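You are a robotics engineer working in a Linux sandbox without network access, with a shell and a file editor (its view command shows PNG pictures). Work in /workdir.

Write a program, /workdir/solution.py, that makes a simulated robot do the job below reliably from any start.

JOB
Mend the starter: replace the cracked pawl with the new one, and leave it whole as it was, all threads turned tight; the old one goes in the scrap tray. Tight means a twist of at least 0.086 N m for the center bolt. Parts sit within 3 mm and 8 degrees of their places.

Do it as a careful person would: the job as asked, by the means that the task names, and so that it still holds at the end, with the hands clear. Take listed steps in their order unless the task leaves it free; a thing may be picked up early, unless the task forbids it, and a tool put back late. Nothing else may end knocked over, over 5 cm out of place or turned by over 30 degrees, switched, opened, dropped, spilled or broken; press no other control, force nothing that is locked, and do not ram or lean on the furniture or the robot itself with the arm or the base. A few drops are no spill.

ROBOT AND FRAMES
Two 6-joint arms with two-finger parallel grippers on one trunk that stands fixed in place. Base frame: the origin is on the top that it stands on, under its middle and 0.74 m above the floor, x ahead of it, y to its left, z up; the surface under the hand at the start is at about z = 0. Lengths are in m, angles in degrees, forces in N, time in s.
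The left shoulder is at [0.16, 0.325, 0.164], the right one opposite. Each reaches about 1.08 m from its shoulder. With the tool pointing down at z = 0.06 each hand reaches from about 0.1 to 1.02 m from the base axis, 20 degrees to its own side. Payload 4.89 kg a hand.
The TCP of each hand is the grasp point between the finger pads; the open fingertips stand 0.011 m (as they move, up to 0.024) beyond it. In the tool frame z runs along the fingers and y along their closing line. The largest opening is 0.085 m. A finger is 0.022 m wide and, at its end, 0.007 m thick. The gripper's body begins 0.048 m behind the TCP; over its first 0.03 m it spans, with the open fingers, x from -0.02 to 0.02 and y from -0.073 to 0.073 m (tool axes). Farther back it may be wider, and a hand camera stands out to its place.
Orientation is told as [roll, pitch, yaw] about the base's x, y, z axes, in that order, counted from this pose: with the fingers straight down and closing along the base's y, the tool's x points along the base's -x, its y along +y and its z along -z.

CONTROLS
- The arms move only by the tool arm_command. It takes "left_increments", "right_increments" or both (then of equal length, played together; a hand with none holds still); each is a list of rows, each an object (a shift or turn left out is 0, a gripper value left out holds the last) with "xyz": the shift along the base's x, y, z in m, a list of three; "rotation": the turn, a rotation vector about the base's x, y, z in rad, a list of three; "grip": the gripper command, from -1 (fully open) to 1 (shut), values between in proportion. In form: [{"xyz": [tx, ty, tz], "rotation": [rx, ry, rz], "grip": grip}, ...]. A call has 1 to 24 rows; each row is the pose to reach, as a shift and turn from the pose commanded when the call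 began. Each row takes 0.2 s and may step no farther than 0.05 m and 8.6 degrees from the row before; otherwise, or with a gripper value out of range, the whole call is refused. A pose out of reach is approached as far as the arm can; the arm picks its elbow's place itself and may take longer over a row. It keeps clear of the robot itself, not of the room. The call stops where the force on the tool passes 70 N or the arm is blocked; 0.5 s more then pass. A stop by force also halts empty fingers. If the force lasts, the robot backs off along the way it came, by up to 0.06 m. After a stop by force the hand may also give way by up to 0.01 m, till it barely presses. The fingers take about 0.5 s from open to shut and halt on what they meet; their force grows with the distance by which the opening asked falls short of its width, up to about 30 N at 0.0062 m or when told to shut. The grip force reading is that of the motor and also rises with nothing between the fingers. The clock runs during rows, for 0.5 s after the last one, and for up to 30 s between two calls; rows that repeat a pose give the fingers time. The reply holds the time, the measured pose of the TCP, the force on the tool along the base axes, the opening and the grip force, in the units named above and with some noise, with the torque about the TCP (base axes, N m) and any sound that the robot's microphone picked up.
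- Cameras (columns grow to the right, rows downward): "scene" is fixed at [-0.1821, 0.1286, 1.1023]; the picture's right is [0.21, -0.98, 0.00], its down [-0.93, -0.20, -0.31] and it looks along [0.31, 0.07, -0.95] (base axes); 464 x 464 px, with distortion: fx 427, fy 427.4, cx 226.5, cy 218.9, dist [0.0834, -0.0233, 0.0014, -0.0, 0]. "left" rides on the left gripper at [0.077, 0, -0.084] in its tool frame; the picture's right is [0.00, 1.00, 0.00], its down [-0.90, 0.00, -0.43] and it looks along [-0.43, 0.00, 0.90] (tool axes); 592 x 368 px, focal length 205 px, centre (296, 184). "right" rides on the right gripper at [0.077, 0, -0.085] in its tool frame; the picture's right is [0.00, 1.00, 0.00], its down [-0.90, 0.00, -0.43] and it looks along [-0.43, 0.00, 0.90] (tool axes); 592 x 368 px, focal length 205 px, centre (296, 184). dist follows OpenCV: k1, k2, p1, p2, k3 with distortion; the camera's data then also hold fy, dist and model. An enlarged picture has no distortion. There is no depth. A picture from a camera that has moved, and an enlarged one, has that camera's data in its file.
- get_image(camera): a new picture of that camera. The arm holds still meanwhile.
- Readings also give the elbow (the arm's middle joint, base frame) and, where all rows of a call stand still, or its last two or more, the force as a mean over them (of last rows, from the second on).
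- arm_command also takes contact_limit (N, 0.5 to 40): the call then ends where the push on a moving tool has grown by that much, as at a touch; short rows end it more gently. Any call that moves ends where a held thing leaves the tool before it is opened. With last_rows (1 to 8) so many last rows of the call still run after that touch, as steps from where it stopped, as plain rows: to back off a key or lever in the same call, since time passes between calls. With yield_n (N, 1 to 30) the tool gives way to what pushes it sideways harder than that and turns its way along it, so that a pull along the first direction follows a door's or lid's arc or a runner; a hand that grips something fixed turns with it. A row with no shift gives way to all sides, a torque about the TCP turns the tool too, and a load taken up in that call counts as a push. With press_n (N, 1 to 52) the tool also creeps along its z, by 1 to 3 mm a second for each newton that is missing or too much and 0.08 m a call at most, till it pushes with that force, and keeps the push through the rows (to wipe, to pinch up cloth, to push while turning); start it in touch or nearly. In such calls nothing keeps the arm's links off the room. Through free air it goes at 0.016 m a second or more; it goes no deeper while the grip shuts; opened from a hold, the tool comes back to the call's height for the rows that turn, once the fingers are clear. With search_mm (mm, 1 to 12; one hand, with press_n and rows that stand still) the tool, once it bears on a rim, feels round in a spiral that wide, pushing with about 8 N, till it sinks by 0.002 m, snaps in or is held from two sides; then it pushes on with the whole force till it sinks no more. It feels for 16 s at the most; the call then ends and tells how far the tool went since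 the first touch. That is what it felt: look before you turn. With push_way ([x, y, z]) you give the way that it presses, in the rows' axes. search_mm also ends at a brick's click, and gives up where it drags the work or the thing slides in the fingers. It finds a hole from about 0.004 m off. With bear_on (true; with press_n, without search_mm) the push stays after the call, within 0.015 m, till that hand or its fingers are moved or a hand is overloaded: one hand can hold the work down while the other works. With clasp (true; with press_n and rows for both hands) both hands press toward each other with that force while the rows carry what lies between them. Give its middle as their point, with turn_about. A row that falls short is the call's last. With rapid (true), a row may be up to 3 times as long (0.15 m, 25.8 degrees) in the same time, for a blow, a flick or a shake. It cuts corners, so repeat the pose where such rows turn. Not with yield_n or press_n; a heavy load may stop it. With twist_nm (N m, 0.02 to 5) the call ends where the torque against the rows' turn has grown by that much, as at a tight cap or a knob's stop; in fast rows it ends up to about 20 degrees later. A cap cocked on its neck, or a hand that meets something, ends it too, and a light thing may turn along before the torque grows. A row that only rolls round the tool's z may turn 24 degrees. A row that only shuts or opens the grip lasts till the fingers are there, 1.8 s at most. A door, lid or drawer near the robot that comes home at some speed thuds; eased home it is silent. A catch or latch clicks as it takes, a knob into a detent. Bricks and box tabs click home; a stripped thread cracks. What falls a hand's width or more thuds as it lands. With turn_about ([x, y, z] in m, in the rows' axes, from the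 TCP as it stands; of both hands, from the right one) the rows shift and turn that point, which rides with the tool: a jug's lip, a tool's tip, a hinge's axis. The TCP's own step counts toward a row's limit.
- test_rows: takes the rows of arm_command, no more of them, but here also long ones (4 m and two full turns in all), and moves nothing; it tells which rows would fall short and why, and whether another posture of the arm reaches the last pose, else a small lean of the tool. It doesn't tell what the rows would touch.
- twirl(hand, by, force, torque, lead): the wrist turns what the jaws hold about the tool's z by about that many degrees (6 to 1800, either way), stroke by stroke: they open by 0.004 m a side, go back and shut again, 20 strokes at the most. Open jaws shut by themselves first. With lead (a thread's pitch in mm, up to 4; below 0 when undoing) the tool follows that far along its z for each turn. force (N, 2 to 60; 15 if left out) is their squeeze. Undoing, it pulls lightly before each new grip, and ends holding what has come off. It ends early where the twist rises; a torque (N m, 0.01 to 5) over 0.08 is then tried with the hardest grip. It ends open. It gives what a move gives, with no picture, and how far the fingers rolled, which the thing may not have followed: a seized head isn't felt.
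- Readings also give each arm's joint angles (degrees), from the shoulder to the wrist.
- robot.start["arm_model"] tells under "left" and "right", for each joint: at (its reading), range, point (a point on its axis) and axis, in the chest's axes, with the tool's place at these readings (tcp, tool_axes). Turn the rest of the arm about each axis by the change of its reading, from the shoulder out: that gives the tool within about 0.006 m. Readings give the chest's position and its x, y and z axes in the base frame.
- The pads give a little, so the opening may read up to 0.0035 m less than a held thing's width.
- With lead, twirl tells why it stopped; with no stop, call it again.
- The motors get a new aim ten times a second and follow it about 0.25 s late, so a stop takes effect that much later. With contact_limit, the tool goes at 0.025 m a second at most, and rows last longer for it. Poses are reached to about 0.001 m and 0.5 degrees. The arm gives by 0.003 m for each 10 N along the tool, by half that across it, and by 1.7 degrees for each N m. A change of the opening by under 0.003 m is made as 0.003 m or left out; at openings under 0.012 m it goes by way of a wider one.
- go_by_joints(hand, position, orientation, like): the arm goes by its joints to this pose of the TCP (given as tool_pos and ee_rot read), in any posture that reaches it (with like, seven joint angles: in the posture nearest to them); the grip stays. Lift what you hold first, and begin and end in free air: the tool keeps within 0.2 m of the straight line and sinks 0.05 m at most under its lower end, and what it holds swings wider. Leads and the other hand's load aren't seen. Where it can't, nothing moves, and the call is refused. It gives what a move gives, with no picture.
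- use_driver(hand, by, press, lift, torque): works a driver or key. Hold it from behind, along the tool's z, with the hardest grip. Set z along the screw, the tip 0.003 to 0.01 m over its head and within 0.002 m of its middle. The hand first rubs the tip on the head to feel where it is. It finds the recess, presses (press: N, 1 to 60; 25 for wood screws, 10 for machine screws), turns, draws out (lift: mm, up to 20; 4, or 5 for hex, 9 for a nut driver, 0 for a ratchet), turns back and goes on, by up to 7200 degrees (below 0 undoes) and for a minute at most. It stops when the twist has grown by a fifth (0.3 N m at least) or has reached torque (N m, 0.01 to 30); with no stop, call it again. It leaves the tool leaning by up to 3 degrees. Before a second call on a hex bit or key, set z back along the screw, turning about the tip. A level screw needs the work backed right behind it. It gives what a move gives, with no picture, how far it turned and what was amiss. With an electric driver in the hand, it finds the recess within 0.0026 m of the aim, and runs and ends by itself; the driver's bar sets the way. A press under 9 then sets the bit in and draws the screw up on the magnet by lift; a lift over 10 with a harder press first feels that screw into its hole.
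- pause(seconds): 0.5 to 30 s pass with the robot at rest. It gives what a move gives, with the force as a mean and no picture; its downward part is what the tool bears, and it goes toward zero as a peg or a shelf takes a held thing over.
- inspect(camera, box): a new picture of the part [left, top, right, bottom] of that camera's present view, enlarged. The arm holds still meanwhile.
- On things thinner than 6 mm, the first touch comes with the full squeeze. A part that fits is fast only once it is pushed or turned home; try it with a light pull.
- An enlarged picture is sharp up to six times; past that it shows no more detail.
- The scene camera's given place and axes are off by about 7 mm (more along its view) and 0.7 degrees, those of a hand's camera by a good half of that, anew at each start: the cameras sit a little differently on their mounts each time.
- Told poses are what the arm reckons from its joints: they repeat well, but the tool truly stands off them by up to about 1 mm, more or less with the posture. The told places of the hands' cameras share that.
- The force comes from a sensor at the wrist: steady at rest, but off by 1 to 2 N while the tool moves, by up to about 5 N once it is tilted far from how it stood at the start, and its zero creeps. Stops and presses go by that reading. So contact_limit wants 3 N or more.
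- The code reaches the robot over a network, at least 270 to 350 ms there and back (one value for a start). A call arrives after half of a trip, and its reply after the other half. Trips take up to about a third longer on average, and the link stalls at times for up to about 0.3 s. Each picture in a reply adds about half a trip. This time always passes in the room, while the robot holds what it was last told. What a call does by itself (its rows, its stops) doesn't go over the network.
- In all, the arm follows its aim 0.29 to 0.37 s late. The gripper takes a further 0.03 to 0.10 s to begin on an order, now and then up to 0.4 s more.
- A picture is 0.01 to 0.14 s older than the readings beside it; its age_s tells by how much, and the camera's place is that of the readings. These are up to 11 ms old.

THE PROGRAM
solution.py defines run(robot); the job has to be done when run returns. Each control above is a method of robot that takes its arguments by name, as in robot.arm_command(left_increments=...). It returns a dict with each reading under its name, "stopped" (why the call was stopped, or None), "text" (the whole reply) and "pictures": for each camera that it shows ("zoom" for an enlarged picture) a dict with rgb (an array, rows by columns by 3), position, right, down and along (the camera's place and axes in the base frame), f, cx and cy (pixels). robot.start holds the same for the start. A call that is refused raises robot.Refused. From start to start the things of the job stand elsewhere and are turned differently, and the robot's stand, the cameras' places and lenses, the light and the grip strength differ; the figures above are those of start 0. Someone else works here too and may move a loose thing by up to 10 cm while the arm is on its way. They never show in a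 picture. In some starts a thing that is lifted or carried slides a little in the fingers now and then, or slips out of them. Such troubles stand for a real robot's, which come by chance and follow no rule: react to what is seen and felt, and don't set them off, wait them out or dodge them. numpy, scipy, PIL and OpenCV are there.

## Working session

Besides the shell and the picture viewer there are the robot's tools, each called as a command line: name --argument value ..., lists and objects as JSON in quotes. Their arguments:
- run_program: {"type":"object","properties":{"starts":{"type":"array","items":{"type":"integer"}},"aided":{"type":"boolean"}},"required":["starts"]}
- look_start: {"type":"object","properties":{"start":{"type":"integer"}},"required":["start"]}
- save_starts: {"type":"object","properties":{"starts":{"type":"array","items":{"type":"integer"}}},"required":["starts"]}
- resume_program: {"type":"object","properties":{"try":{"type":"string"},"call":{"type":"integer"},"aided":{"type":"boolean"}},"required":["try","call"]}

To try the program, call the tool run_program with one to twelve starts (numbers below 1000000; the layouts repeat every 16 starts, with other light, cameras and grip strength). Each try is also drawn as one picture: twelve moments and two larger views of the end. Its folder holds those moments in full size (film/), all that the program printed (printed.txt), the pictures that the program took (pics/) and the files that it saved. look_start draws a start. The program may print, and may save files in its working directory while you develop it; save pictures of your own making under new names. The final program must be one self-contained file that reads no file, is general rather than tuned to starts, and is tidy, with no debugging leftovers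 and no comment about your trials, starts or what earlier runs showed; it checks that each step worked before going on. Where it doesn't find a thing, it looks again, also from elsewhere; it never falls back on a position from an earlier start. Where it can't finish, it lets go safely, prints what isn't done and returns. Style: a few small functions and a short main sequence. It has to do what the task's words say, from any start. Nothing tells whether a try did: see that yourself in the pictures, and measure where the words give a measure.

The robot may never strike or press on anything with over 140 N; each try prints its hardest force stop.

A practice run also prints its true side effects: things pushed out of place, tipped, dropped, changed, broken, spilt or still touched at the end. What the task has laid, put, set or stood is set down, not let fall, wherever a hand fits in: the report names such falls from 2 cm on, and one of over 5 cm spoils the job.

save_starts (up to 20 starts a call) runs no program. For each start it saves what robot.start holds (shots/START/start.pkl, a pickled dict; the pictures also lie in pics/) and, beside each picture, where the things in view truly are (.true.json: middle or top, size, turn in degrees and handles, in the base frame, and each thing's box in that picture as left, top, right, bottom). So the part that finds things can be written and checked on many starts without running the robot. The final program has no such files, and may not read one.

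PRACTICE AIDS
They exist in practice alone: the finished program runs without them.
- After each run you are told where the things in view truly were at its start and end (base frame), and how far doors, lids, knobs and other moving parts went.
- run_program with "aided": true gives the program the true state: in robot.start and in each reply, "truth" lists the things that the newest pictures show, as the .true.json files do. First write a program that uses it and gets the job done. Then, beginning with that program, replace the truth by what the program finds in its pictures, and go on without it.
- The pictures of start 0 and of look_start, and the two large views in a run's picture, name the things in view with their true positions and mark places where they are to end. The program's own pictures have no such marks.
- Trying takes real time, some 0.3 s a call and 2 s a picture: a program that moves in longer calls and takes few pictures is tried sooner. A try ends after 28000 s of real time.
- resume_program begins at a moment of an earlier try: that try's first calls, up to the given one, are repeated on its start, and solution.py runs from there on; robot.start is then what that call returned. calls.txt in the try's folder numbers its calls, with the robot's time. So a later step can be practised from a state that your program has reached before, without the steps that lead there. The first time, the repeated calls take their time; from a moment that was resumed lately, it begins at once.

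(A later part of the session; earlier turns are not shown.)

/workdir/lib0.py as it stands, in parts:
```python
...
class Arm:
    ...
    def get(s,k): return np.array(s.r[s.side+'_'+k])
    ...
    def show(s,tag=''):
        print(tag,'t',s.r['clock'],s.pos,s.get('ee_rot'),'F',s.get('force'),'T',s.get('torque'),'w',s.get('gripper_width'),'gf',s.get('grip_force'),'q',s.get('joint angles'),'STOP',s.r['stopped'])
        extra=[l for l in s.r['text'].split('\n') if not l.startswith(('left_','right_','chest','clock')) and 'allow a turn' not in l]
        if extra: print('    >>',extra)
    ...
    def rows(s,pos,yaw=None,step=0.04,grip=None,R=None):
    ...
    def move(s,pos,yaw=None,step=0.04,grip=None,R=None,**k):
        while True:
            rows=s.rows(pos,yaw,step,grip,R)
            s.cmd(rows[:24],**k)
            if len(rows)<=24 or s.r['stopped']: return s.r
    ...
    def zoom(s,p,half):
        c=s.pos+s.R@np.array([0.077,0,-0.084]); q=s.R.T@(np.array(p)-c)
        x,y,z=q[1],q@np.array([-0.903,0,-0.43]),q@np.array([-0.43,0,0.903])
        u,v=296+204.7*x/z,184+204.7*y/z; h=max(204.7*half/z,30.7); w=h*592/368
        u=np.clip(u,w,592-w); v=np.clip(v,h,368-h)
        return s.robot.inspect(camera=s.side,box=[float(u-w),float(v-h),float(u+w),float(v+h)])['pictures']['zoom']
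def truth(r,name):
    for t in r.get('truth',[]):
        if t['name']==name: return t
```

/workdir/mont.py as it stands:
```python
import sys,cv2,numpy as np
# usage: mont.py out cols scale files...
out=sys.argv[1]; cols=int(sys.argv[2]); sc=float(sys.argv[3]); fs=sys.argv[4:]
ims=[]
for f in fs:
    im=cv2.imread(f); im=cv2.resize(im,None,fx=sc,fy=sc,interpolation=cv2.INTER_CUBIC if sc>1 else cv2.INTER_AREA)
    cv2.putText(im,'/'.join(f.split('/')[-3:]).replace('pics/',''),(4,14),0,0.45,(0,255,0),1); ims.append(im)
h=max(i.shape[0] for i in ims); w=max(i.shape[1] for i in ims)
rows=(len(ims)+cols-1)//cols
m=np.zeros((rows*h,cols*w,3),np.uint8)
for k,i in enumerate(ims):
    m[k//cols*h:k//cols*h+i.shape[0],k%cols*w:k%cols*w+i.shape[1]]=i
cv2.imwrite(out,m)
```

```bash
cd /workdir; d=$(ls -d runs/* | tail -1); cat $d/printed.txt; python3 mont.py m.png 3 1.0 $(ls $d/pics/*.png | tail -n +4 | head -9)
```

```text
w t 8.2 [0.2002 0.1794 0.0404] [  0.1  -0.2 -83.9] F [ 0.2 -0.3  0.5] T [0.05 0.03 0.03] w 0.0852 gf 0.0 q [ 30.9 -16.7   0.  154.2 137.7  89.9 -53. ] STOP None
touch t 12.6 [0.2002 0.1799 0.0107] [  0.    0.2 -84.2] F [0.5 0.1 0.9] T [-0.05  0.05  0.03] w 0.0852 gf 0.1 q [ 31.1  -8.9   0.  156.5 147.5  90.1 -53.2] STOP stopped in row 18 (left hand): the force on the tool changed by as much as was asked; the commanded pose now lies on the row's line, as far along as the tool got
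    >> ["stopped in row 18 (left hand): the force on the tool changed by as much as was asked; the commanded pose now lies on the row's line, as far along as the tool got"]
pause t 13.9 [0.2002 0.1799 0.0107] [  0.    0.2 -84.2] F [ 0.4 -0.1  0.8] T [-0.01  0.06  0.03] w 0.0852 gf 0.2 q [ 31.1  -8.9   0.  156.5 147.5  90.2 -53.1] STOP None
w t 16.5 [0.1995 0.1803 0.0318] [  0.3   0.  -83.8] F [ 0.5 -0.2 -0.1] T [0.05 0.06 0.03] w 0.0604 gf 0.1 q [ 31.  -14.8   0.  155.1 140.5  90.1 -52.7] STOP None
touch t 19.1 [0.2003 0.1796 0.0189] [  0.2   0.  -83.8] F [ 0.4 -0.5  0.8] T [0.05 0.07 0.04] w 0.0604 gf 0.2 q [ 31.  -11.2   0.  156.  144.9  90.1 -52.7] STOP stopped in row 9 (left hand): the force on the tool changed by as much as was asked; the commanded pose now lies on the row's line, as far along as the tool got
    >> ["stopped in row 9 (left hand): the force on the tool changed by as much as was asked; the commanded pose now lies on the row's line, as far along as the tool got"]
pause t 20.5 [0.2003 0.1796 0.0189] [  0.2   0.  -83.8] F [ 0.6 -0.5  0.7] T [0.05 0.09 0.04] w 0.0604 gf 0.0 q [ 31.  -11.2   0.  156.  144.9  90.1 -52.7] STOP None
w t 23.3 [0.1998 0.1806 0.0314] [ -0.3   0.1 -84.3] F [ 0.4  0.1 -0.6] T [-0.02  0.07  0.  ] w 0.0304 gf 0.1 q [ 30.7 -14.6   0.  154.8 140.   89.9 -53.6] STOP None
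touch t 25.4 [0.2    0.1803 0.0235] [ -0.3   0.1 -84.3] F [0.1 0.  1. ] T [-0.02  0.01  0.02] w 0.0304 gf 0.0 q [ 30.7 -12.6   0.  155.5 142.7  89.9 -53.6] STOP stopped in row 7 (left hand): the force on the tool changed by as much as was asked; the commanded pose now lies on the row's line, as far along as the tool got
    >> ["stopped in row 7 (left hand): the force on the tool changed by as much as was asked; the commanded pose now lies on the row's line, as far along as the tool got"]
pause t 26.7 [0.2    0.1803 0.0236] [ -0.3   0.1 -84.3] F [-0.1 -0.3  0.5] T [0.01 0.   0.02] w 0.0304 gf 0.0 q [ 30.7 -12.6   0.  155.5 142.7  89.9 -53.6] STOP None
w t 29.3 [0.1996 0.1806 0.032 ] [  0.1  -0.5 -83.8] F [ 0.4 -0.2 -0.4] T [0.03 0.06 0.  ] w 0.0133 gf 0.0 q [ 30.5 -15.2   0.  155.3 140.5  89.7 -53.3] STOP None
touch t 31.4 [0.2    0.1802 0.0243] [  0.1   0.  -83.8] F [0.3 0.  0.7] T [0.01 0.09 0.03] w 0.0133 gf 0.0 q [ 31.  -12.8   0.  155.6 143.   90.1 -52.8] STOP stopped in row 6 (left hand): the force on the tool changed by as much as was asked; the commanded pose now lies on the row's line, as far along as the tool got
    >> ["stopped in row 6 (left hand): the force on the tool changed by as much as was asked; the commanded pose now lies on the row's line, as far along as the tool got"]
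pause t 32.8 [0.2001 0.1802 0.0243] [  0.2   0.  -83.8] F [ 0.4 -0.2  0.1] T [0.   0.05 0.03] w 0.0133 gf 0.0 q [ 31.  -12.7   0.  155.6 143.   90.1 -52.8] STOP None
w t 35.4 [0.1999 0.1804 0.0314] [  0.2   0.  -84.3] F [ 0.3 -0.2 -0.3] T [0.03 0.05 0.01] w 0.0 gf 30.7 q [ 31.  -14.6   0.  155.  140.5  90.1 -53.3] STOP None
touch t 37.5 [0.2001 0.1793 0.0239] [  0.1   0.  -84.3] F [0.2 0.1 1.1] T [-0.03  0.01  0.02] w 0.0 gf 31.3 q [ 31.1 -12.5   0.  155.5 143.1  90.1 -53.1] STOP stopped in row 7 (left hand): the force on the tool changed by as much as was asked; the commanded pose now lies on the row's line, as far along as the tool got
    >> ["stopped in row 7 (left hand): the force on the tool changed by as much as was asked; the commanded pose now lies on the row's line, as far along as the tool got"]
pause t 38.9 [0.2    0.1793 0.0239] [  0.1   0.  -84.3] F [0.  0.3 0.6] T [-0.03  0.01  0.02] w 0.0 gf 30.4 q [ 31.1 -12.5   0.  155.5 143.2  90.1 -53.1] STOP None
 t 46.0 [0.1576 0.0207 0.0854] [ -0.2  -0.1 -84.3] F [0.2 0.  0.4] T [0.   0.03 0.02] w 0.0299 gf 0.0 q [ 57.1  -0.5   0.  132.3 131.9  89.8 -27.2] STOP None
shut t 47.9 [0.1573 0.0208 0.0853] [  0.2  -0.2 -84.3] F [-0.4  0.   0.5] T [-0.02  0.12  0.01] w 0.0128 gf 42.8 q [ 57.3  -0.5   0.  132.5 132.2  90.1 -26.9] STOP None
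twirl t 101.5 [0.1576 0.0196 0.0875] [ 0.1 -0.2 95.2] F [ 0.   0.  -0.1] T [0.01 0.02 0.01] w 0.0196 gf 0.1 q [ 57.3  -0.5   0.  131.9 131.1  90.  152.6] STOP None
    >> ['fingers rolled: -720.0', 'strokes: 5']
      center bolt [0.157, 0.021, 0.055] -85.0 0 [0.041, 0.069]
      recoil starter [0.174, 0.023, 0.027] -83.0 0 [0.0, 0.054]
twirl t 163.1 [0.1574 0.0206 0.0901] [ 0.5  0.4 94.9] F [ 0.2  0.1 -0.2] T [0.01 0.03 0.03] w 0.0196 gf 0.1 q [ 56.8  -1.2   0.  132.2 131.1  89.3 151.8] STOP None
    >> ['fingers rolled: -720.0', 'strokes: 5']
      center bolt [0.157, 0.021, 0.057] -85.0 0 [0.043, 0.071]
      recoil starter [0.174, 0.023, 0.027] -83.0 0 [0.0, 0.054]
twirl t 224.8 [0.1561 0.0216 0.0925] [ 0.2  0.7 95. ] F [ 0.2 -0.2 -0.5] T [0.05 0.04 0.01] w 0.0196 gf 0.1 q [ 57.   -1.8   0.  132.4 131.2  89.5 152. ] STOP None
    >> ['fingers rolled: -720.0', 'strokes: 5']
      center bolt [0.156, 0.021, 0.059] -85.0 0 [0.045, 0.073]
      recoil starter [0.173, 0.023, 0.027] -83.0 0 [0.0, 0.054]
twirl t 243.1 [0.1566 0.0214 0.0978] [ 0.2  0.6 94.9] F [ 0.3  0.3 -0.3] T [-0.03  0.04  0.02] w 0.0128 gf 43.4 q [ 57.   -2.3   0.  131.9 130.   89.5 151.9] STOP it has come off its thread and is still held
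    >> ['fingers rolled: -180.0', 'strokes: 2', 'stopped: it has come off its thread and is still held']
      center bolt [0.157, 0.021, 0.065] 95.0 1 [0.051, 0.079]
      recoil starter [0.173, 0.023, 0.027] -83.0 0 [0.0, 0.054]
```

View /workdir/m.png

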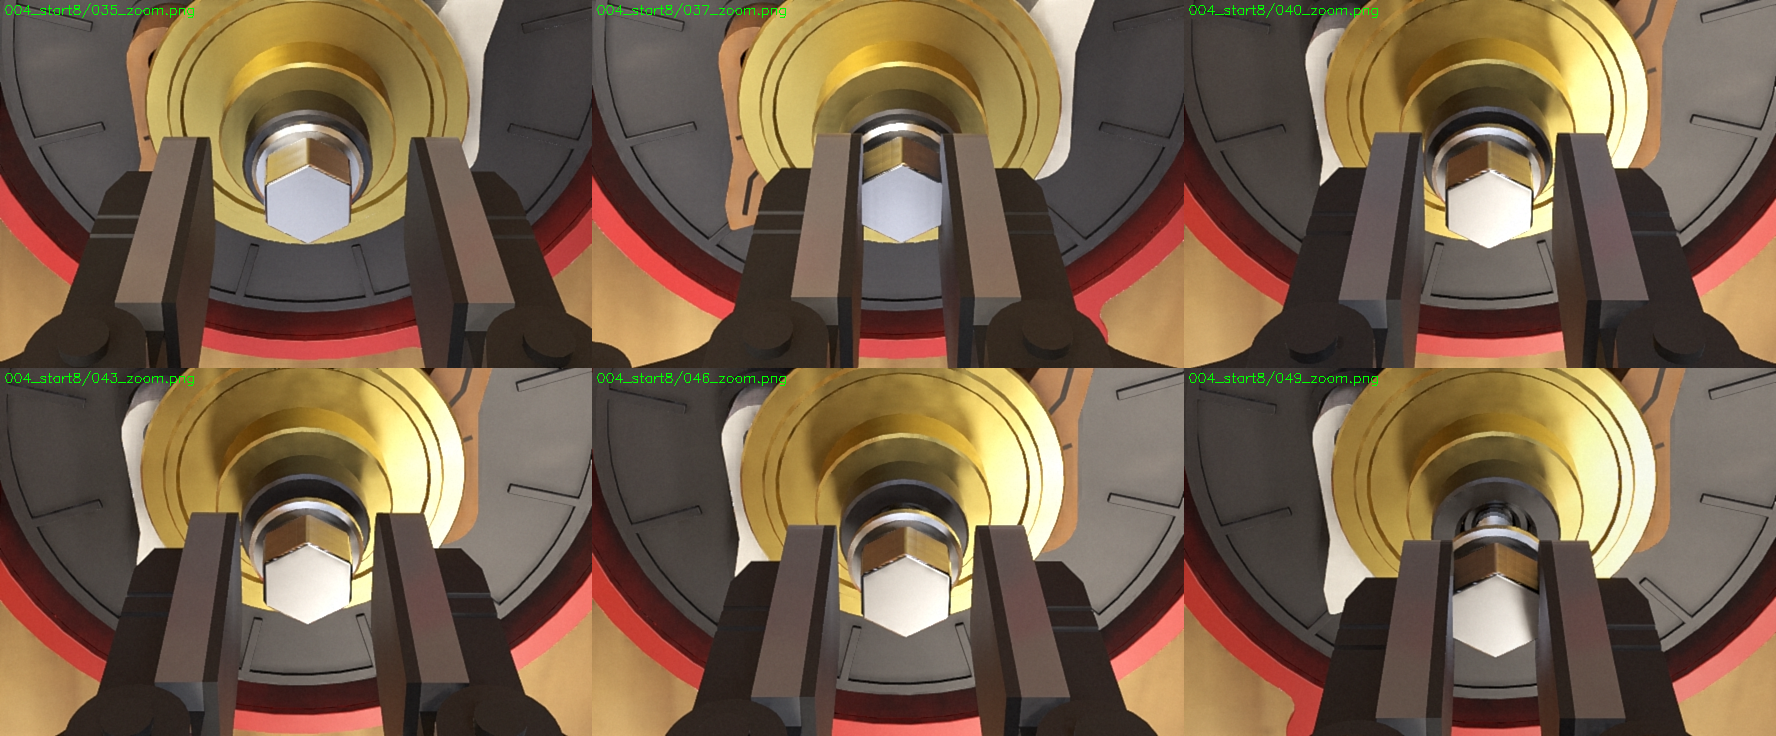

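```bash
cd /workdir; cat > geo.py <<'E'
import json,cv2,numpy as np,pickle
def load(f):
    f=f.replace('.png','').replace('.json','')
    c=json.load(open(f+'.json')); c={k:(np.array(v) if isinstance(v,list) else v) for k,v in c.items()}
    c['rgb']=cv2.imread(f+'.png')[:,:,::-1].copy(); return c
def proj(c,P):
    P=np.asarray(P,float); q=P-c['position']; z=q@c['along']; x=q@c['right']/z; y=q@c['down']/z
    if 'dist' in c:
        k1,k2,p1,p2,k3=c['dist']; r2=x*x+y*y; d=1+k1*r2+k2*r2*r2+k3*r2**3
        x,y=x*d+2*p1*x*y+p2*(r2+2*x*x),y*d+p1*(r2+2*y*y)+2*p2*x*y
    return np.stack([c['cx']+c['f']*x,c['cy']+c.get('fy',c['f'])*y],-1)
def ray(c,uv):
    uv=np.asarray(uv,float); x=(uv[...,0]-c['cx'])/c['f']; y=(uv[...,1]-c['cy'])/c.get('fy',c['f'])
    return x[...,None]*c['right']+y[...,None]*c['down']+c['along']
def hit(c,uv,z):
    d=ray(c,uv); return c['position']+d*((z-c['position'][2])/d[...,2])[...,None]
E
python3 -c "
from geo import *
c=load('runs/002_start8/pics/007_zoom'); uv=np.array([277,1490-1206])/1.3
c2=load('runs/003_start8/pics/004_left'); uv2=np.array([486.5,58.5])
for z in (0.015,0.02,0.025,0.03,0.035): print(z,hit(c,uv,z),hit(c2,uv2,z))
"; tail -5 runs/004_start8/calls.txt
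```

```text
0.015 [0.06457018 0.22361395 0.015     ] [0.05093761 0.23560285 0.015     ]
0.02 [0.06391054 0.22251506 0.02      ] [0.05145922 0.23161395 0.02      ]
0.025 [0.0632509  0.22141617 0.025     ] [0.05198082 0.22762505 0.025     ]
0.03 [0.06259126 0.22031729 0.03      ] [0.05250243 0.22363614 0.03      ]
0.035 [0.06193162 0.2192184  0.035     ] [0.05302403 0.21964724 0.035     ]
34 163.5 s inspect
35 224.8 s twirl
36 225.2 s inspect
37 243.1 s twirl
38 243.4 s inspect
```

```bash
cd /workdir; cat >> lib0.py <<'E'
def tr(r,*names):
    for n in names:
        t=truth(r,n)
        if t: print('     ',n,t['centre'],t['yaw'],t['tilt'],t['foot_top_z'])
E
sed -i "s/'STOP',s.r\['stopped'\])/'STOP',str(s.r['stopped'])[:150])/; s/and 'allow a turn' not in l\]/and 'allow a turn' not in l and not l.startswith('stopped')]/" lib0.py
cat > e1.py <<'E'
def run(robot):
    a=Arm(robot,'left')
    a.move(a.pos+[0,0,0.03],step=0.01); a.show()
    a.zoom(a.pos+[0,0,-0.03],0.02)
    robot.inspect(camera='scene',box=[175,225,255,305])
    k=np.array([0.055,0.222,0.025])
    a.move([0.157,0.021,0.13],0)
    for yaw,z,off in [(0,0.13,0.03),(-60,0.13,0.03),(-120,0.13,0.03),(-170,0.13,0.03),(-120,0.1,0.0)]:
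        p=np.array([k[0],k[1],z])+off*np.array([np.cos(np.radians(yaw)),np.sin(np.radians(yaw)),0])
        print(robot.test_rows(left_increments=a.rows(p,yaw))['text'])
        a.move(p,yaw); a.show()
        a.zoom(k,0.035)
    robot.get_image(camera='scene')
E
cat lib0.py e1.py > solution.py
```

```text
(no output)
```

resume_program --try "runs/004_start8" --call 37 --aided true

```text
start 8: the program ran to its end; ended at 266 s after 20 calls; force stops 0; side effects: rs bolt is still touched; picture: runs/005_start8/film.png
truly, at the start (base frame, m): recoil starter middle [0.173, 0.022, 0.027], turned -84.0 degrees; new pawl middle [0.136, -0.173, 0.006], turned -123.0 degrees; starter pawl middle [0.182, 0.029, 0.032], turned 96.0 degrees; friction plate middle [0.157, 0.021, 0.044], turned -84.0 degrees; spacer washer middle [0.157, 0.021, 0.054], turned -84.0 degrees; center bolt middle [0.157, 0.021, 0.053], turned -84.0 degrees; cracked pawl middle [0.132, 0.013, 0.032], turned -84.0 degrees; scrap top [0.009, -0.192, 0.004], turned -89.0 degrees; recoil starter leaflet middle [0.432, 0.106, 0.133], turned -88.0 degrees
truly, at the end (base frame, m): recoil starter middle [0.173, 0.023, 0.027], turned -83.0 degrees; new pawl middle [0.136, -0.173, 0.006], turned -123.0 degrees; starter pawl middle [0.181, 0.03, 0.032], turned 97.0 degrees; friction plate middle [0.156, 0.021, 0.044], turned -83.0 degrees; spacer washer middle [0.156, 0.021, 0.054], turned -83.0 degrees; center bolt middle [0.041, 0.219, 0.082], turned -144.0 degrees; cracked pawl middle [0.131, 0.013, 0.032], turned -83.0 degrees; scrap top [0.009, -0.192, 0.004], turned -89.0 degrees; recoil starter leaflet middle [0.432, 0.106, 0.133], turned -88.0 degrees; scrap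 tray middle [0.009, -0.192, 0.015], turned -89.0 degrees
 t 244.7 [0.1564 0.0219 0.1282] [ 0.2  0.6 94.9] F [-0.1 -0.1 -1. ] T [ 0.02 -0.05  0.01] w 0.0128 gf 43.1 q [ 57.   -5.6   0.  129.3 124.1  89.5 151.9] STOP None
every row is in reach
 t 251.7 [0.0854 0.2217 0.1302] [0.1 0.  0.1] F [ 0.  -0.1 -0.2] T [0.03 0.   0.01] w 0.0128 gf 42.8 q [ 40.8 -53.2   0.  150.   96.7  90.1  40.8] STOP None
every row is in reach
 t 255.2 [0.07   0.196  0.1295] [  0.2   0.1 -59.9] F [0.2 0.3 0.1] T [-0.04  0.03  0.02] w 0.0128 gf 43.2 q [ 51.  -45.    0.  148.7 103.7  90.2  -8.9] STOP None
every row is in reach
 t 258.6 [0.0397 0.1962 0.13  ] [   0.    -0.2 -120.1] F [ 0.4  0.  -0.1] T [0.   0.05 0.01] w 0.0128 gf 42.6 q [ 58.3 -45.2   0.  148.7 103.6  89.9 -61.8] STOP None
every row is in reach
 t 261.9 [0.0257 0.217  0.1305] [   0.     0.  -170.1] F [ 0.2  0.  -0.2] T [0.   0.03 0.01] w 0.0128 gf 42.2 q [  59.   -51.1    0.   149.7   98.5   90.  -111.1] STOP None
left hand would fall short: row 5, 6, 7 (row 5: the arm would meet the robot's body; short by 0.008 m and 10.0 degrees; no clear posture reaches the last pose from here; it does with the tool turned by [14.0, 4.0, 0.0] degrees about the base axes)
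 t 264.7 [0.041  0.2192 0.1148] [ 0.00e+00  1.00e-01 -1.44e+02] F [-0.4 -0.1  0.1] T [ 0.   -0.06  0.  ] w 0.0128 gf 42.9 q [ 54.  -51.9   0.  152.1 100.2  90.1 -90.1] STOP None
    >> ["left hand out of reach, approached as far as the arm can: row 5 (row 5: the arm would meet the robot's body; short by 0.008 m and 10.0 degrees)"]
```

```bash
cd /workdir; d=$(ls -d runs/* | tail -1); echo $d; ls $d/pics/*.png;  python3 mont.py m.png 3 1.0 $(ls $d/pics/*.png | tail -n 8)
```

```text
runs/005_start8
runs/005_start8/pics/051_zoom.png
runs/005_start8/pics/052_zoom.png
runs/005_start8/pics/056_zoom.png
runs/005_start8/pics/059_zoom.png
runs/005_start8/pics/063_zoom.png
runs/005_start8/pics/066_zoom.png
runs/005_start8/pics/069_zoom.png
runs/005_start8/pics/070_scene.png
```

View /workdir/m.png

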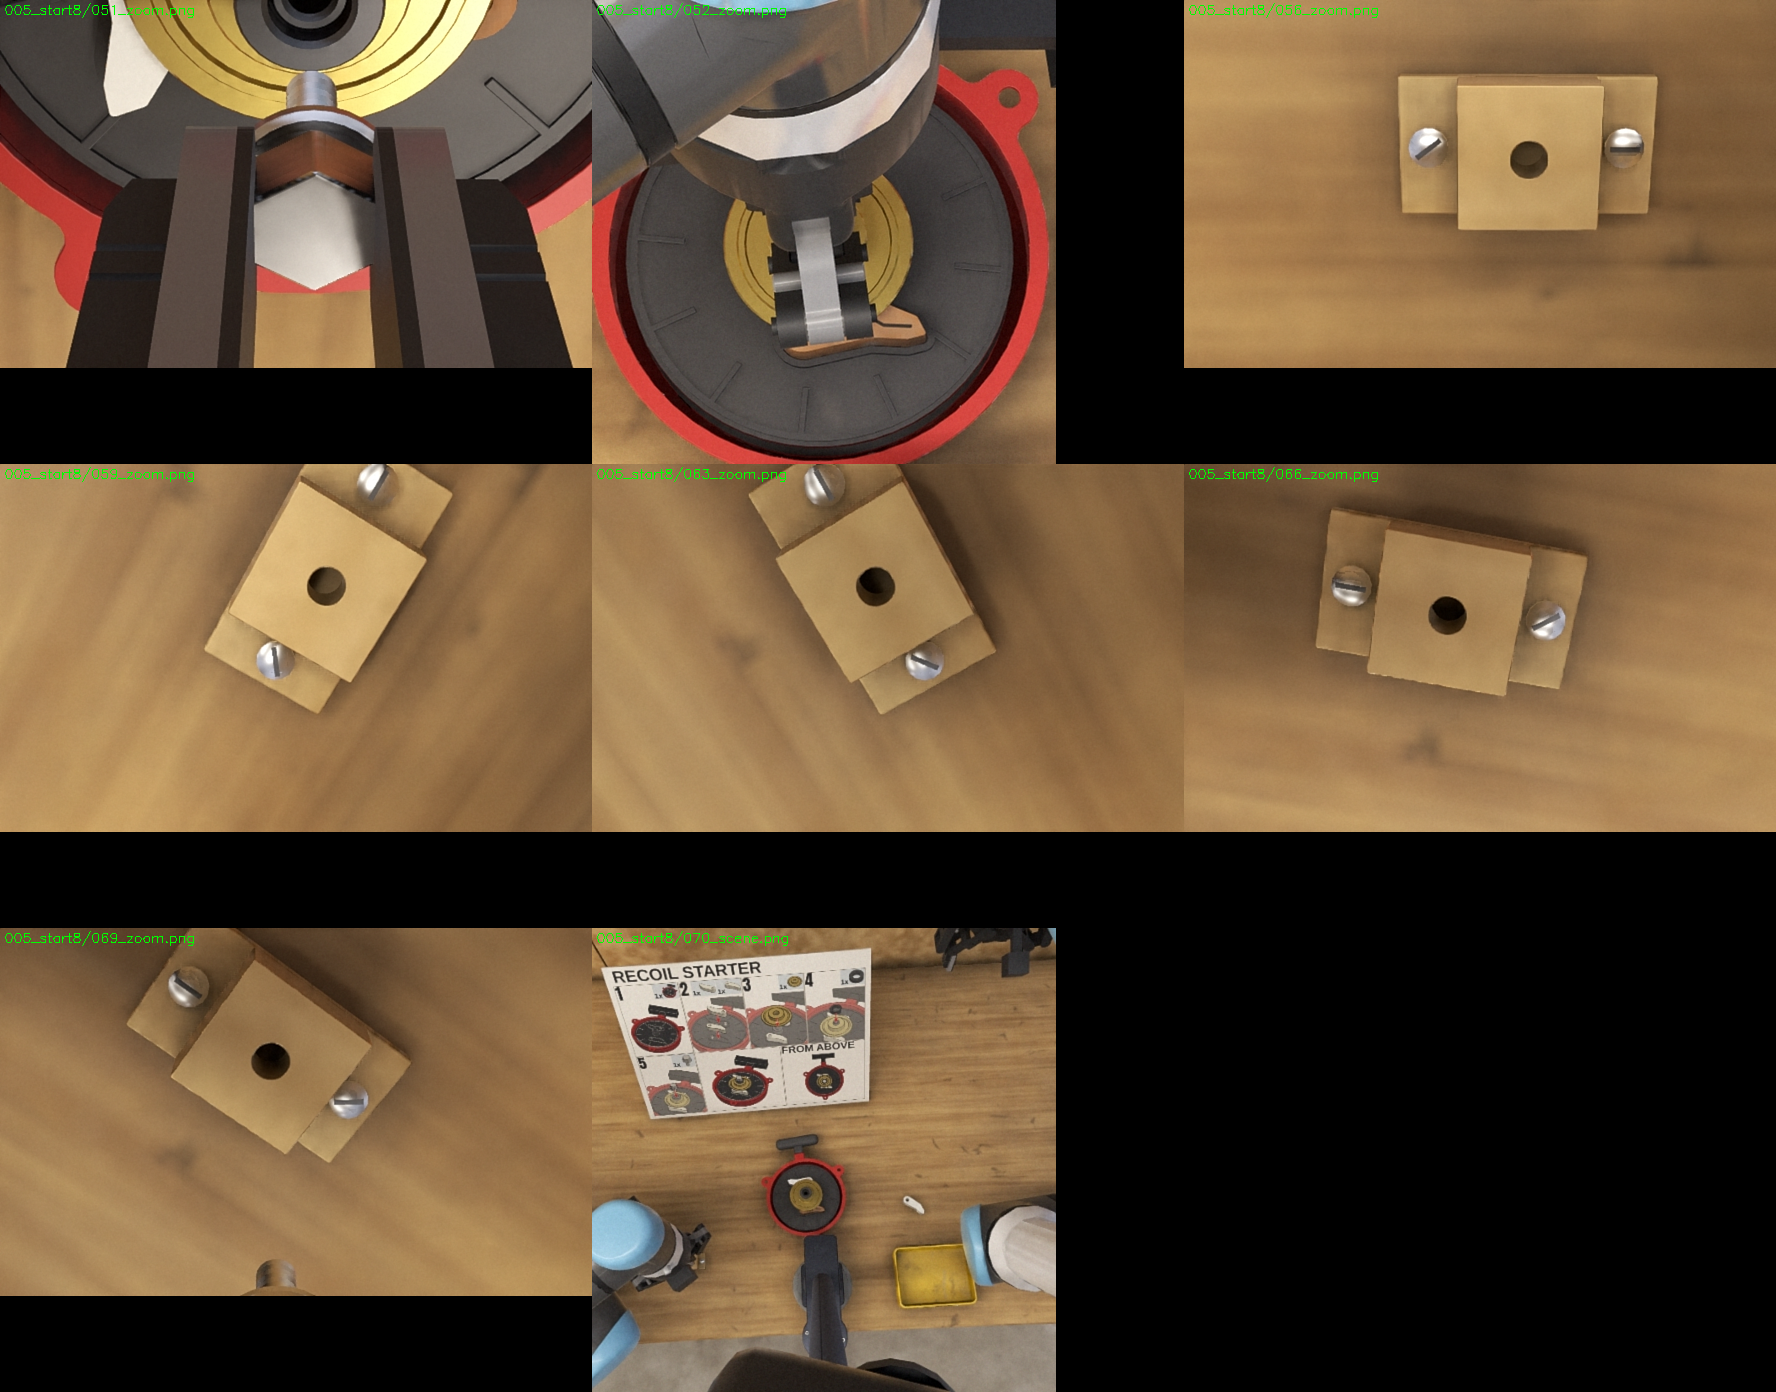

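```bash
cd /workdir; python3 -c "
from geo import *
ims=[]
for i in range(16):
    c=pickle.load(open(f'shots/{i}/start.pkl','rb'))['pictures']['scene']
    s=0.002
    X,Y=np.meshgrid(np.arange(0.45,-0.3,-s),np.arange(0.45,-0.45,-s),indexing='ij')
    uv=proj(c,np.stack([X,Y,0*X+0.015],-1)).astype(np.float32)-0.5
    im=cv2.remap(c['rgb'][:,:,::-1].copy(),uv[...,0],uv[...,1],cv2.INTER_CUBIC)
    for x in np.arange(-0.2,0.41,0.1):
        for y in np.arange(-0.4,0.41,0.1):
            cv2.circle(im,(round((0.45-y)/s),round((0.45-x)/s)),1 if abs(x)+abs(y)>1e-6 else 4,(0,255,0),-1)
    for y in (0.42,-0.42): cv2.circle(im,(round((0.45-y)/s),round((0.45-0.06)/s)),37,(255,0,0),1)
    cv2.putText(im,str(i),(5,25),0,0.8,(0,255,0),2)
    ims.append(im)
cv2.imwrite('m.png',np.vstack([np.hstack(ims[4*r:4*r+4]) for r in range(4)]))
"
```

```text
(no output)
```

View /workdir/m.png

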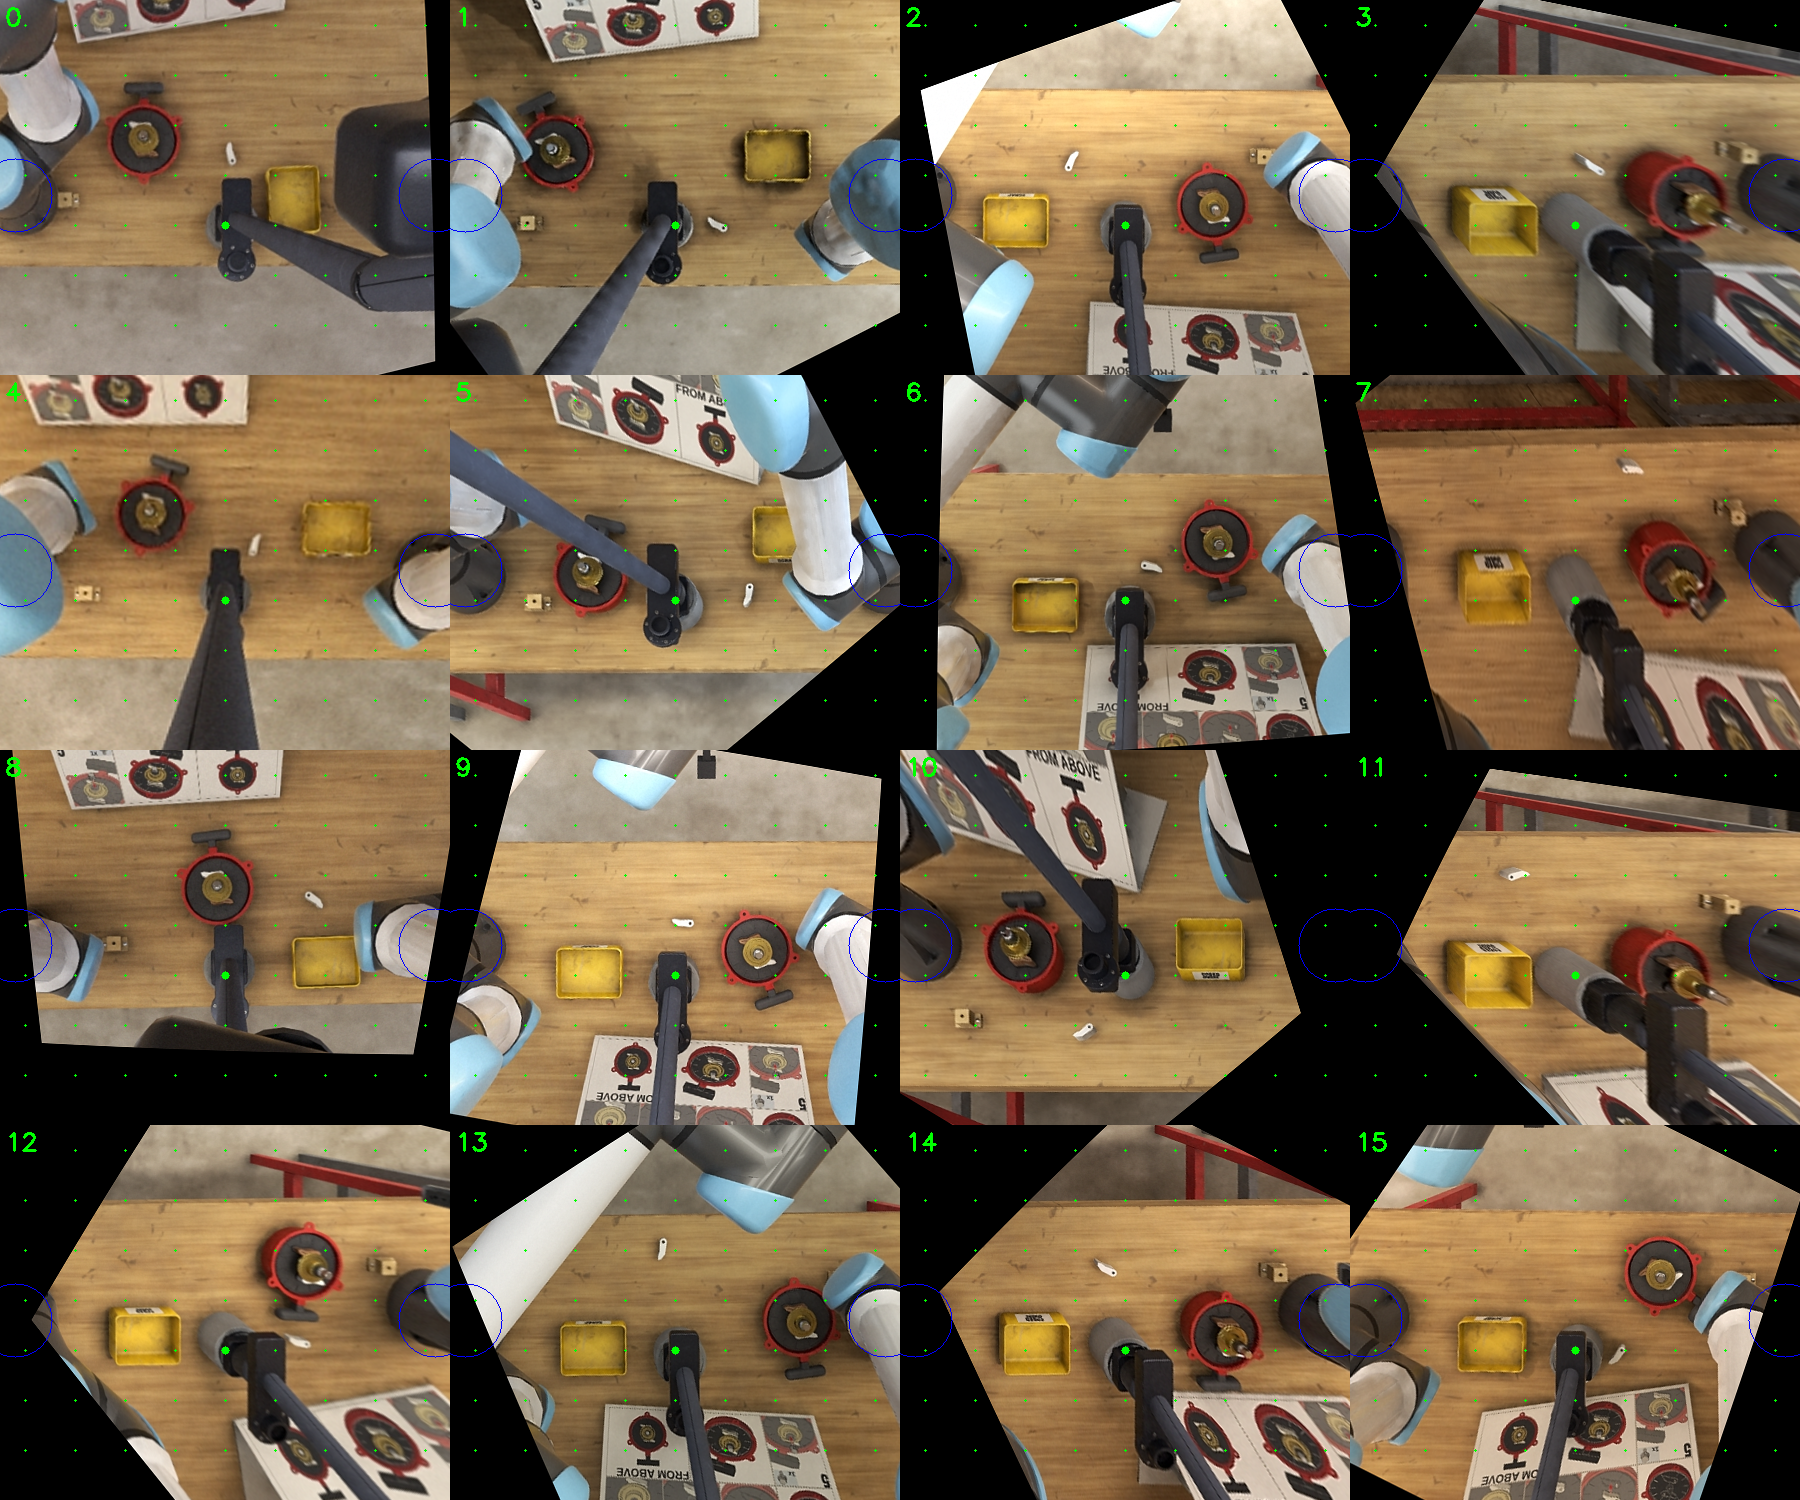

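save_starts --starts '[16,17,18,19,20,21,22,23,24,25,26,27,28,29,30,31]'

```text
shots/16: start.pkl, pics/000_scene.true.json, pics/000_right.true.json, pics/000_left.true.json
shots/17: start.pkl, pics/000_scene.true.json, pics/000_right.true.json, pics/000_left.true.json
shots/18: start.pkl, pics/000_scene.true.json, pics/000_right.true.json, pics/000_left.true.json
shots/19: start.pkl, pics/000_scene.true.json, pics/000_right.true.json, pics/000_left.true.json
shots/20: start.pkl, pics/000_scene.true.json, pics/000_right.true.json, pics/000_left.true.json
shots/21: start.pkl, pics/000_scene.true.json, pics/000_right.true.json, pics/000_left.true.json
shots/22: start.pkl, pics/000_scene.true.json, pics/000_right.true.json, pics/000_left.true.json
shots/23: start.pkl, pics/000_scene.true.json, pics/000_right.true.json, pics/000_left.true.json
shots/24: start.pkl, pics/000_scene.true.json, pics/000_right.true.json, pics/000_left.true.json
shots/25: start.pkl, pics/000_scene.true.json, pics/000_right.true.json, pics/000_left.true.json
shots/26: start.pkl, pics/000_scene.true.json, pics/000_right.true.json, pics/000_left.true.json
shots/27: start.pkl, pics/000_scene.true.json, pics/000_right.true.json, pics/000_left.true.json
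shots/28: start.pkl, pics/000_scene.true.json, pics/000_right.true.json, pics/000_left.true.json
shots/29: start.pkl, pics/000_scene.true.json, pics/000_right.true.json, pics/000_left.true.json
shots/30: start.pkl, pics/000_scene.true.json, pics/000_right.true.json, pics/000_left.true.json
shots/31: start.pkl, pics/000_scene.true.json, pics/000_right.true.json, pics/000_left.true.json
```

```bash
cd /workdir; python3 -c "
from geo import *
for i in range(16):
  for j in (i,i+16):
    t=json.load(open(f'shots/{j}/pics/000_scene.true.json'))['things']; s=pickle.load(open(f'shots/{j}/start.pkl','rb'))
    d={o['name']:o for o in t}
    c=s['pictures']['scene']
    print(j,d['recoil starter']['centre'][:2],d['recoil starter']['yaw'],d.get('new pawl',{}).get('centre'),d.get('new pawl',{}).get('yaw'),d.get('scrap',{}).get('top'),c['position'],c['f'],c['rgb'].shape[:2],c.get('model'), s['pictures']['left']['f'])
"
```

```text
0 [0.184, 0.173] -90.0 [0.146, 0.001, 0.006] 19.0 [0.051, -0.122, 0.004] [-0.1821  0.1286  1.1023] 427.0 (464, 464) radial 204.7
16 [0.184, 0.173] -90.0 [0.146, 0.001, 0.006] 19.0 [0.051, -0.122, 0.004] [-0.0731 -0.0155  1.0484] 497.9 (464, 464) radial 204.7
1 [0.16, 0.223] -66.0 [-0.001, -0.098, 0.006] 67.0 [0.135, -0.22, 0.004] [-0.0602 -0.1024  1.0195] 396.8 (464, 464) radial 204.7
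17 [0.16, 0.223] -66.0 [-0.001, -0.098, 0.006] 67.0 [0.135, -0.22, 0.004] [-0.104  -0.1279  0.9899] 396.7 (464, 464) radial 204.7
2 [0.036, -0.176] 99.0 [0.134, 0.11, 0.006] -21.0 [0.015, 0.22, 0.004] [0.43   0.0695 1.1202] 645.1 (464, 464) radial 204.7
18 [0.036, -0.176] 99.0 [0.134, 0.11, 0.006] -21.0 [0.015, 0.22, 0.004] [0.3452 0.0731 1.0843] 596.3 (464, 464) radial 204.7
3 [0.058, -0.179] 91.0 [0.116, -0.036, 0.006] 61.0 [0.015, 0.17, 0.004] [0.5476 0.7023 0.3808] 590.5 (464, 464) radial 204.7
19 [0.058, -0.179] 91.0 [0.116, -0.036, 0.006] 61.0 [0.015, 0.17, 0.004] [ 0.5273 -0.2286  1.0456] 641.3 (464, 464) radial 204.7
4 [0.174, 0.141] -108.0 [0.106, -0.059, 0.006] -10.0 [0.135, -0.22, 0.004] [-0.1062 -0.0092  0.8277] 194.2 (464, 464) radial 204.7
20 [0.174, 0.141] -108.0 [0.106, -0.059, 0.006] -10.0 [0.135, -0.22, 0.004] [-0.0686  0.2831  1.0278] 450.2 (464, 464) radial 204.7
5 [0.068, 0.161] -104.0 [0.02, -0.143, 0.006] 173.0 [0.135, -0.22, 0.004] [-0.4908 -0.3539  1.2072] 645.1 (464, 464) radial 204.7
21 [0.068, 0.161] -104.0 [0.02, -0.143, 0.006] 173.0 [0.135, -0.22, 0.004] [-0.1566  0.1324  1.1222] 422.0 (464, 464) radial 204.7
6 [0.13, -0.175] 102.0 [0.09, -0.043, 0.006] -98.0 [0.015, 0.17, 0.004] [ 0.3891 -0.0163  1.1021] 645.1 (464, 464) radial 204.7
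22 [0.13, -0.175] 102.0 [0.09, -0.043, 0.006] -98.0 [0.015, 0.17, 0.004] [ 0.5185 -0.0217  1.0314] 645.1 (464, 464) radial 204.7
7 [0.043, -0.195] 137.0 [0.242, -0.12, 0.006] -92.0 None [1.0711 0.5502 0.5775] 545.0 (464, 464) radial 204.7
23 [0.043, -0.195] 137.0 [0.242, -0.12, 0.006] -92.0 [0.015, 0.17, 0.004] [0.844  0.7601 0.7931] 575.7 (464, 464) radial 204.7
8 [0.173, 0.022] -84.0 [0.136, -0.173, 0.006] -123.0 [0.009, -0.192, 0.004] [-0.0684  0.0021  1.0229] 566.4 (464, 464) radial 204.7
24 [0.173, 0.022] -84.0 [0.136, -0.173, 0.006] -123.0 [0.009, -0.192, 0.004] [-0.3585  0.0867  1.2977] 645.1 (464, 464) radial 204.7
9 [0.044, -0.17] 109.0 [0.111, -0.017, 0.006] 89.0 [0.015, 0.17, 0.004] [ 0.32   -0.0465  1.0894] 645.1 (464, 464) radial 204.7
25 [0.044, -0.17] 109.0 [0.111, -0.017, 0.006] 89.0 [0.015, 0.17, 0.004] [0.3728 0.074  1.0596] 645.1 (464, 464) radial 204.7
10 [0.043, 0.2] -88.0 [-0.122, 0.089, 0.006] 129.0 [0.035, -0.17, 0.004] [-0.5537 -0.3514  0.6508] 514.1 (464, 464) radial 204.7
26 [0.043, 0.2] -88.0 [-0.122, 0.089, 0.006] 129.0 [0.035, -0.17, 0.004] [-0.4938 -0.4707  0.6083] 381.7 (464, 464) radial 204.7
11 [0.011, -0.174] 95.0 [0.204, 0.099, 0.006] -71.0 [0.015, 0.17, 0.004] [0.4618 0.7183 0.3829] 645.1 (464, 464) radial 204.7
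27 [0.011, -0.174] 95.0 [0.204, 0.099, 0.006] -71.0 [0.015, 0.17, 0.004] [0.2434 0.1519 1.0984] 533.9 (464, 464) radial 204.7
12 [0.144, -0.146] 86.0 [-0.009, -0.152, 0.006] 81.0 [0.015, 0.17, 0.004] [0.5167 0.5552 0.6808] 541.2 (464, 464) radial 204.7
28 [0.144, -0.146] 86.0 [-0.009, -0.152, 0.006] 81.0 [0.015, 0.17, 0.004] [0.565  0.5596 0.6221] 530.1 (464, 464) radial 204.7
13 [0.053, -0.239] 97.0 [0.209, 0.03, 0.006] 175.0 [0.015, 0.17, 0.004] [0.402  0.112  1.0354] 562.2 (464, 464) radial 204.7
29 [0.053, -0.239] 97.0 [0.209, 0.03, 0.006] 175.0 [0.015, 0.17, 0.004] [ 0.4554 -0.0416  1.0933] 645.1 (464, 464) radial 204.7
14 [0.022, -0.203] 89.0 [0.156, 0.02, 0.006] 67.0 [0.015, 0.17, 0.004] [0.6341 0.4821 0.6391] 577.9 (464, 464) radial 204.7
30 [0.022, -0.203] 89.0 [0.156, 0.02, 0.006] 67.0 [0.015, 0.17, 0.004] [0.5787 0.5538 0.6912] 645.1 (464, 464) radial 204.7
15 [0.155, -0.177] 142.0 [-0.008, -0.079, 0.006] 147.0 [0.015, 0.17, 0.004] [ 0.4885 -0.1571  1.0794] 645.1 (464, 464) radial 204.7
31 [0.155, -0.177] 142.0 [-0.008, -0.079, 0.006] 147.0 [0.015, 0.17, 0.004] [ 0.4834 -0.1298  1.1287] 645.1 (464, 464) radial 204.7
```

```bash
cd /workdir; cat > e1.py <<'E'
import time
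def run(robot):
    L=Arm(robot,'left'); a=Arm(robot,'right')
    L.move([0.33,0.3,0.36],0); L.move([0.33,0.6,0.36],30);L.move([0.15,0.9,0.36],90); L.show()
    a.move([0.28,-0.2,0.33],0); a.move([0.22,0.0,0.18],60); a.show()
    robot.get_image(camera='scene')
    def test(x,y,z,yaw):
        p=a.pos; rows=[]
        for q in ([p[0],p[1],0.18],[0.22,y,0.18],[x,y,0.18],[x,y,z]):
            rows.append({'xyz':list(np.array(q)-p),'rotation':[0,0,np.radians(yaw-a.yaw)]})
        return robot.test_rows(right_increments=rows)['text']
    T={'blk0':(0.052,0.314,0.05),'blk1':(0.004,0.294,0.05),'blk2':(0.136,0.28,0.05),'blk3':(0.145,0.33,0.05),'blk4':(0.014,0.276,0.05),'blk5':(-0.004,0.28,0.05),'blk10':(-0.084,0.326,0.05),'blk15':(0.146,0.346,0.05),'blk8':(0.055,0.225,0.05),
     'st1':(0.145,0.216,0.055),'st2':(0.052,0.173,0.055),'st10':(0.026,0.2,0.055),'st11':(0.027,0.172,0.055),'st13':(0.069,0.237,0.055),'cp10':(0.001,0.193,0.055),
     'nst1':(0.145,-0.216,0.055),'nst2':(0.052,-0.173,0.055),'nst10':(0.026,-0.2,0.055),'nst11':(0.027,-0.172,0.055),'nst13':(0.069,-0.237,0.055),
     'tr0':(0.051,-0.122,0.035),'tr1':(0.135,-0.22,0.035),'tr2':(0.015,-0.22,0.035),'tr3':(0.015,-0.17,0.035),'tr8':(0.009,-0.192,0.035),
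     'np1':(0,-0.098,0.027),'fnp1':(0,0.098,0.027),'np15':(-0.008,-0.079,0.027),'fnp15':(-0.008,0.079,0.027),'np6':(0.09,-0.043,0.027),'fnp6':(0.09,0.043,0.027),'np9':(0.111,-0.017,0.027),'np10':(-0.122,-0.089,0.027),'fnp10':(-0.122,0.089,0.027),'np12':(-0.009,-0.152,0.027),'fnp12':(-0.009,0.152,0.027)}
    t0=time.time()
    log={}
    for k,(x,y,z) in T.items():
        s=''
        for yaw in range(-105,226,15):
            t=test(x,y,z,yaw); log[f'{k} {yaw}']=t
            s+='#' if t.startswith('every') else ('p' if 'no clear posture' not in t else '.')
        print(f'{k:7s}',s)
    print(time.time()-t0)
    json.dump(log,open('log.json','w'),indent=0)
E
cat lib0.py e1.py > solution.py
```

```text
(no output)
```

run_program --starts '[8]'

```text
start 8: the program ran to its end; ended at 295 s after 834 calls; force stops 0; side effects: none; picture: runs/007_start8/film.png
truly, at the start (base frame, m): recoil starter middle [0.173, 0.022, 0.027], turned -84.0 degrees; new pawl middle [0.136, -0.173, 0.006], turned -123.0 degrees; starter pawl middle [0.182, 0.029, 0.032], turned 96.0 degrees; friction plate middle [0.157, 0.021, 0.044], turned -84.0 degrees; spacer washer middle [0.157, 0.021, 0.054], turned -84.0 degrees; center bolt middle [0.157, 0.021, 0.053], turned -84.0 degrees; cracked pawl middle [0.132, 0.013, 0.032], turned -84.0 degrees; scrap top [0.009, -0.192, 0.004], turned -89.0 degrees; recoil starter leaflet middle [0.432, 0.106, 0.133], turned -88.0 degrees
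truly, at the end (base frame, m): recoil starter middle [0.173, 0.022, 0.027], turned -84.0 degrees; new pawl middle [0.136, -0.173, 0.006], turned -123.0 degrees; starter pawl middle [0.182, 0.029, 0.032], turned 96.0 degrees; friction plate middle [0.157, 0.021, 0.044], turned -84.0 degrees; spacer washer middle [0.157, 0.021, 0.054], turned -84.0 degrees; center bolt middle [0.157, 0.021, 0.053], turned -84.0 degrees; cracked pawl middle [0.132, 0.013, 0.032], turned -84.0 degrees; scrap top [0.009, -0.192, 0.004], turned -89.0 degrees; recoil starter leaflet middle [0.432, 0.106, 0.133], turned -88.0 degrees; scrap tray middle [0.009, -0.192, 0.015], turned -89.0 degrees
 t 7.4 [0.1499 0.9002 0.3601] [-0.2  0.  90. ] F [ 0.  -0.5  0.3] T [0.09 0.02 0.02] w 0.0852 gf 0.1 q [-95.4  -3.    0.   90.9  87.9  89.8  -5.4] STOP None
 t 11.9 [0.2199 0.0007 0.1797] [ 0.1  0.5 60.1] F [0.5 0.2 0.9] T [ 0.    0.05 -0.02] w 0.0852 gf 0.0 q [ 51.9  -3.2   0.  118.2 114.5  90.   -8.2] STOP None
blk0    .......................
blk1    .........pp####........
blk2    .....ppp..p######ppp...
blk3    .......................
blk4    ...#....p#######....p#.
blk5    ..p#....pp######....pp.
blk10   p.ppppppppppppppppppp..
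blk15   .......................
blk8    .######################
st1     #######################
st2     p######################
st10    p######################
st11    p######################
st13    .######################
cp10    p######################
nst1    ########...##########p.
nst2    #####################pp
nst10   ##########...########..
nst11   #####################pp
nst13   .......................
tr0     ######################p
tr1     .....................p.
tr2     .......................
tr3     #####################pp
tr8     .......................
np1     ...p#.....#######.....p
fnp1    .......................
np15    ...........####........
fnp15   .......................
np6     ..###..###....########.
fnp6    #....###..###....######
np9     #######################
np10    pppppppppp#######pppppp
fnp10   .......................
np12    p#####################p
fnp12   .............pp.p......
684.3082799911499
```

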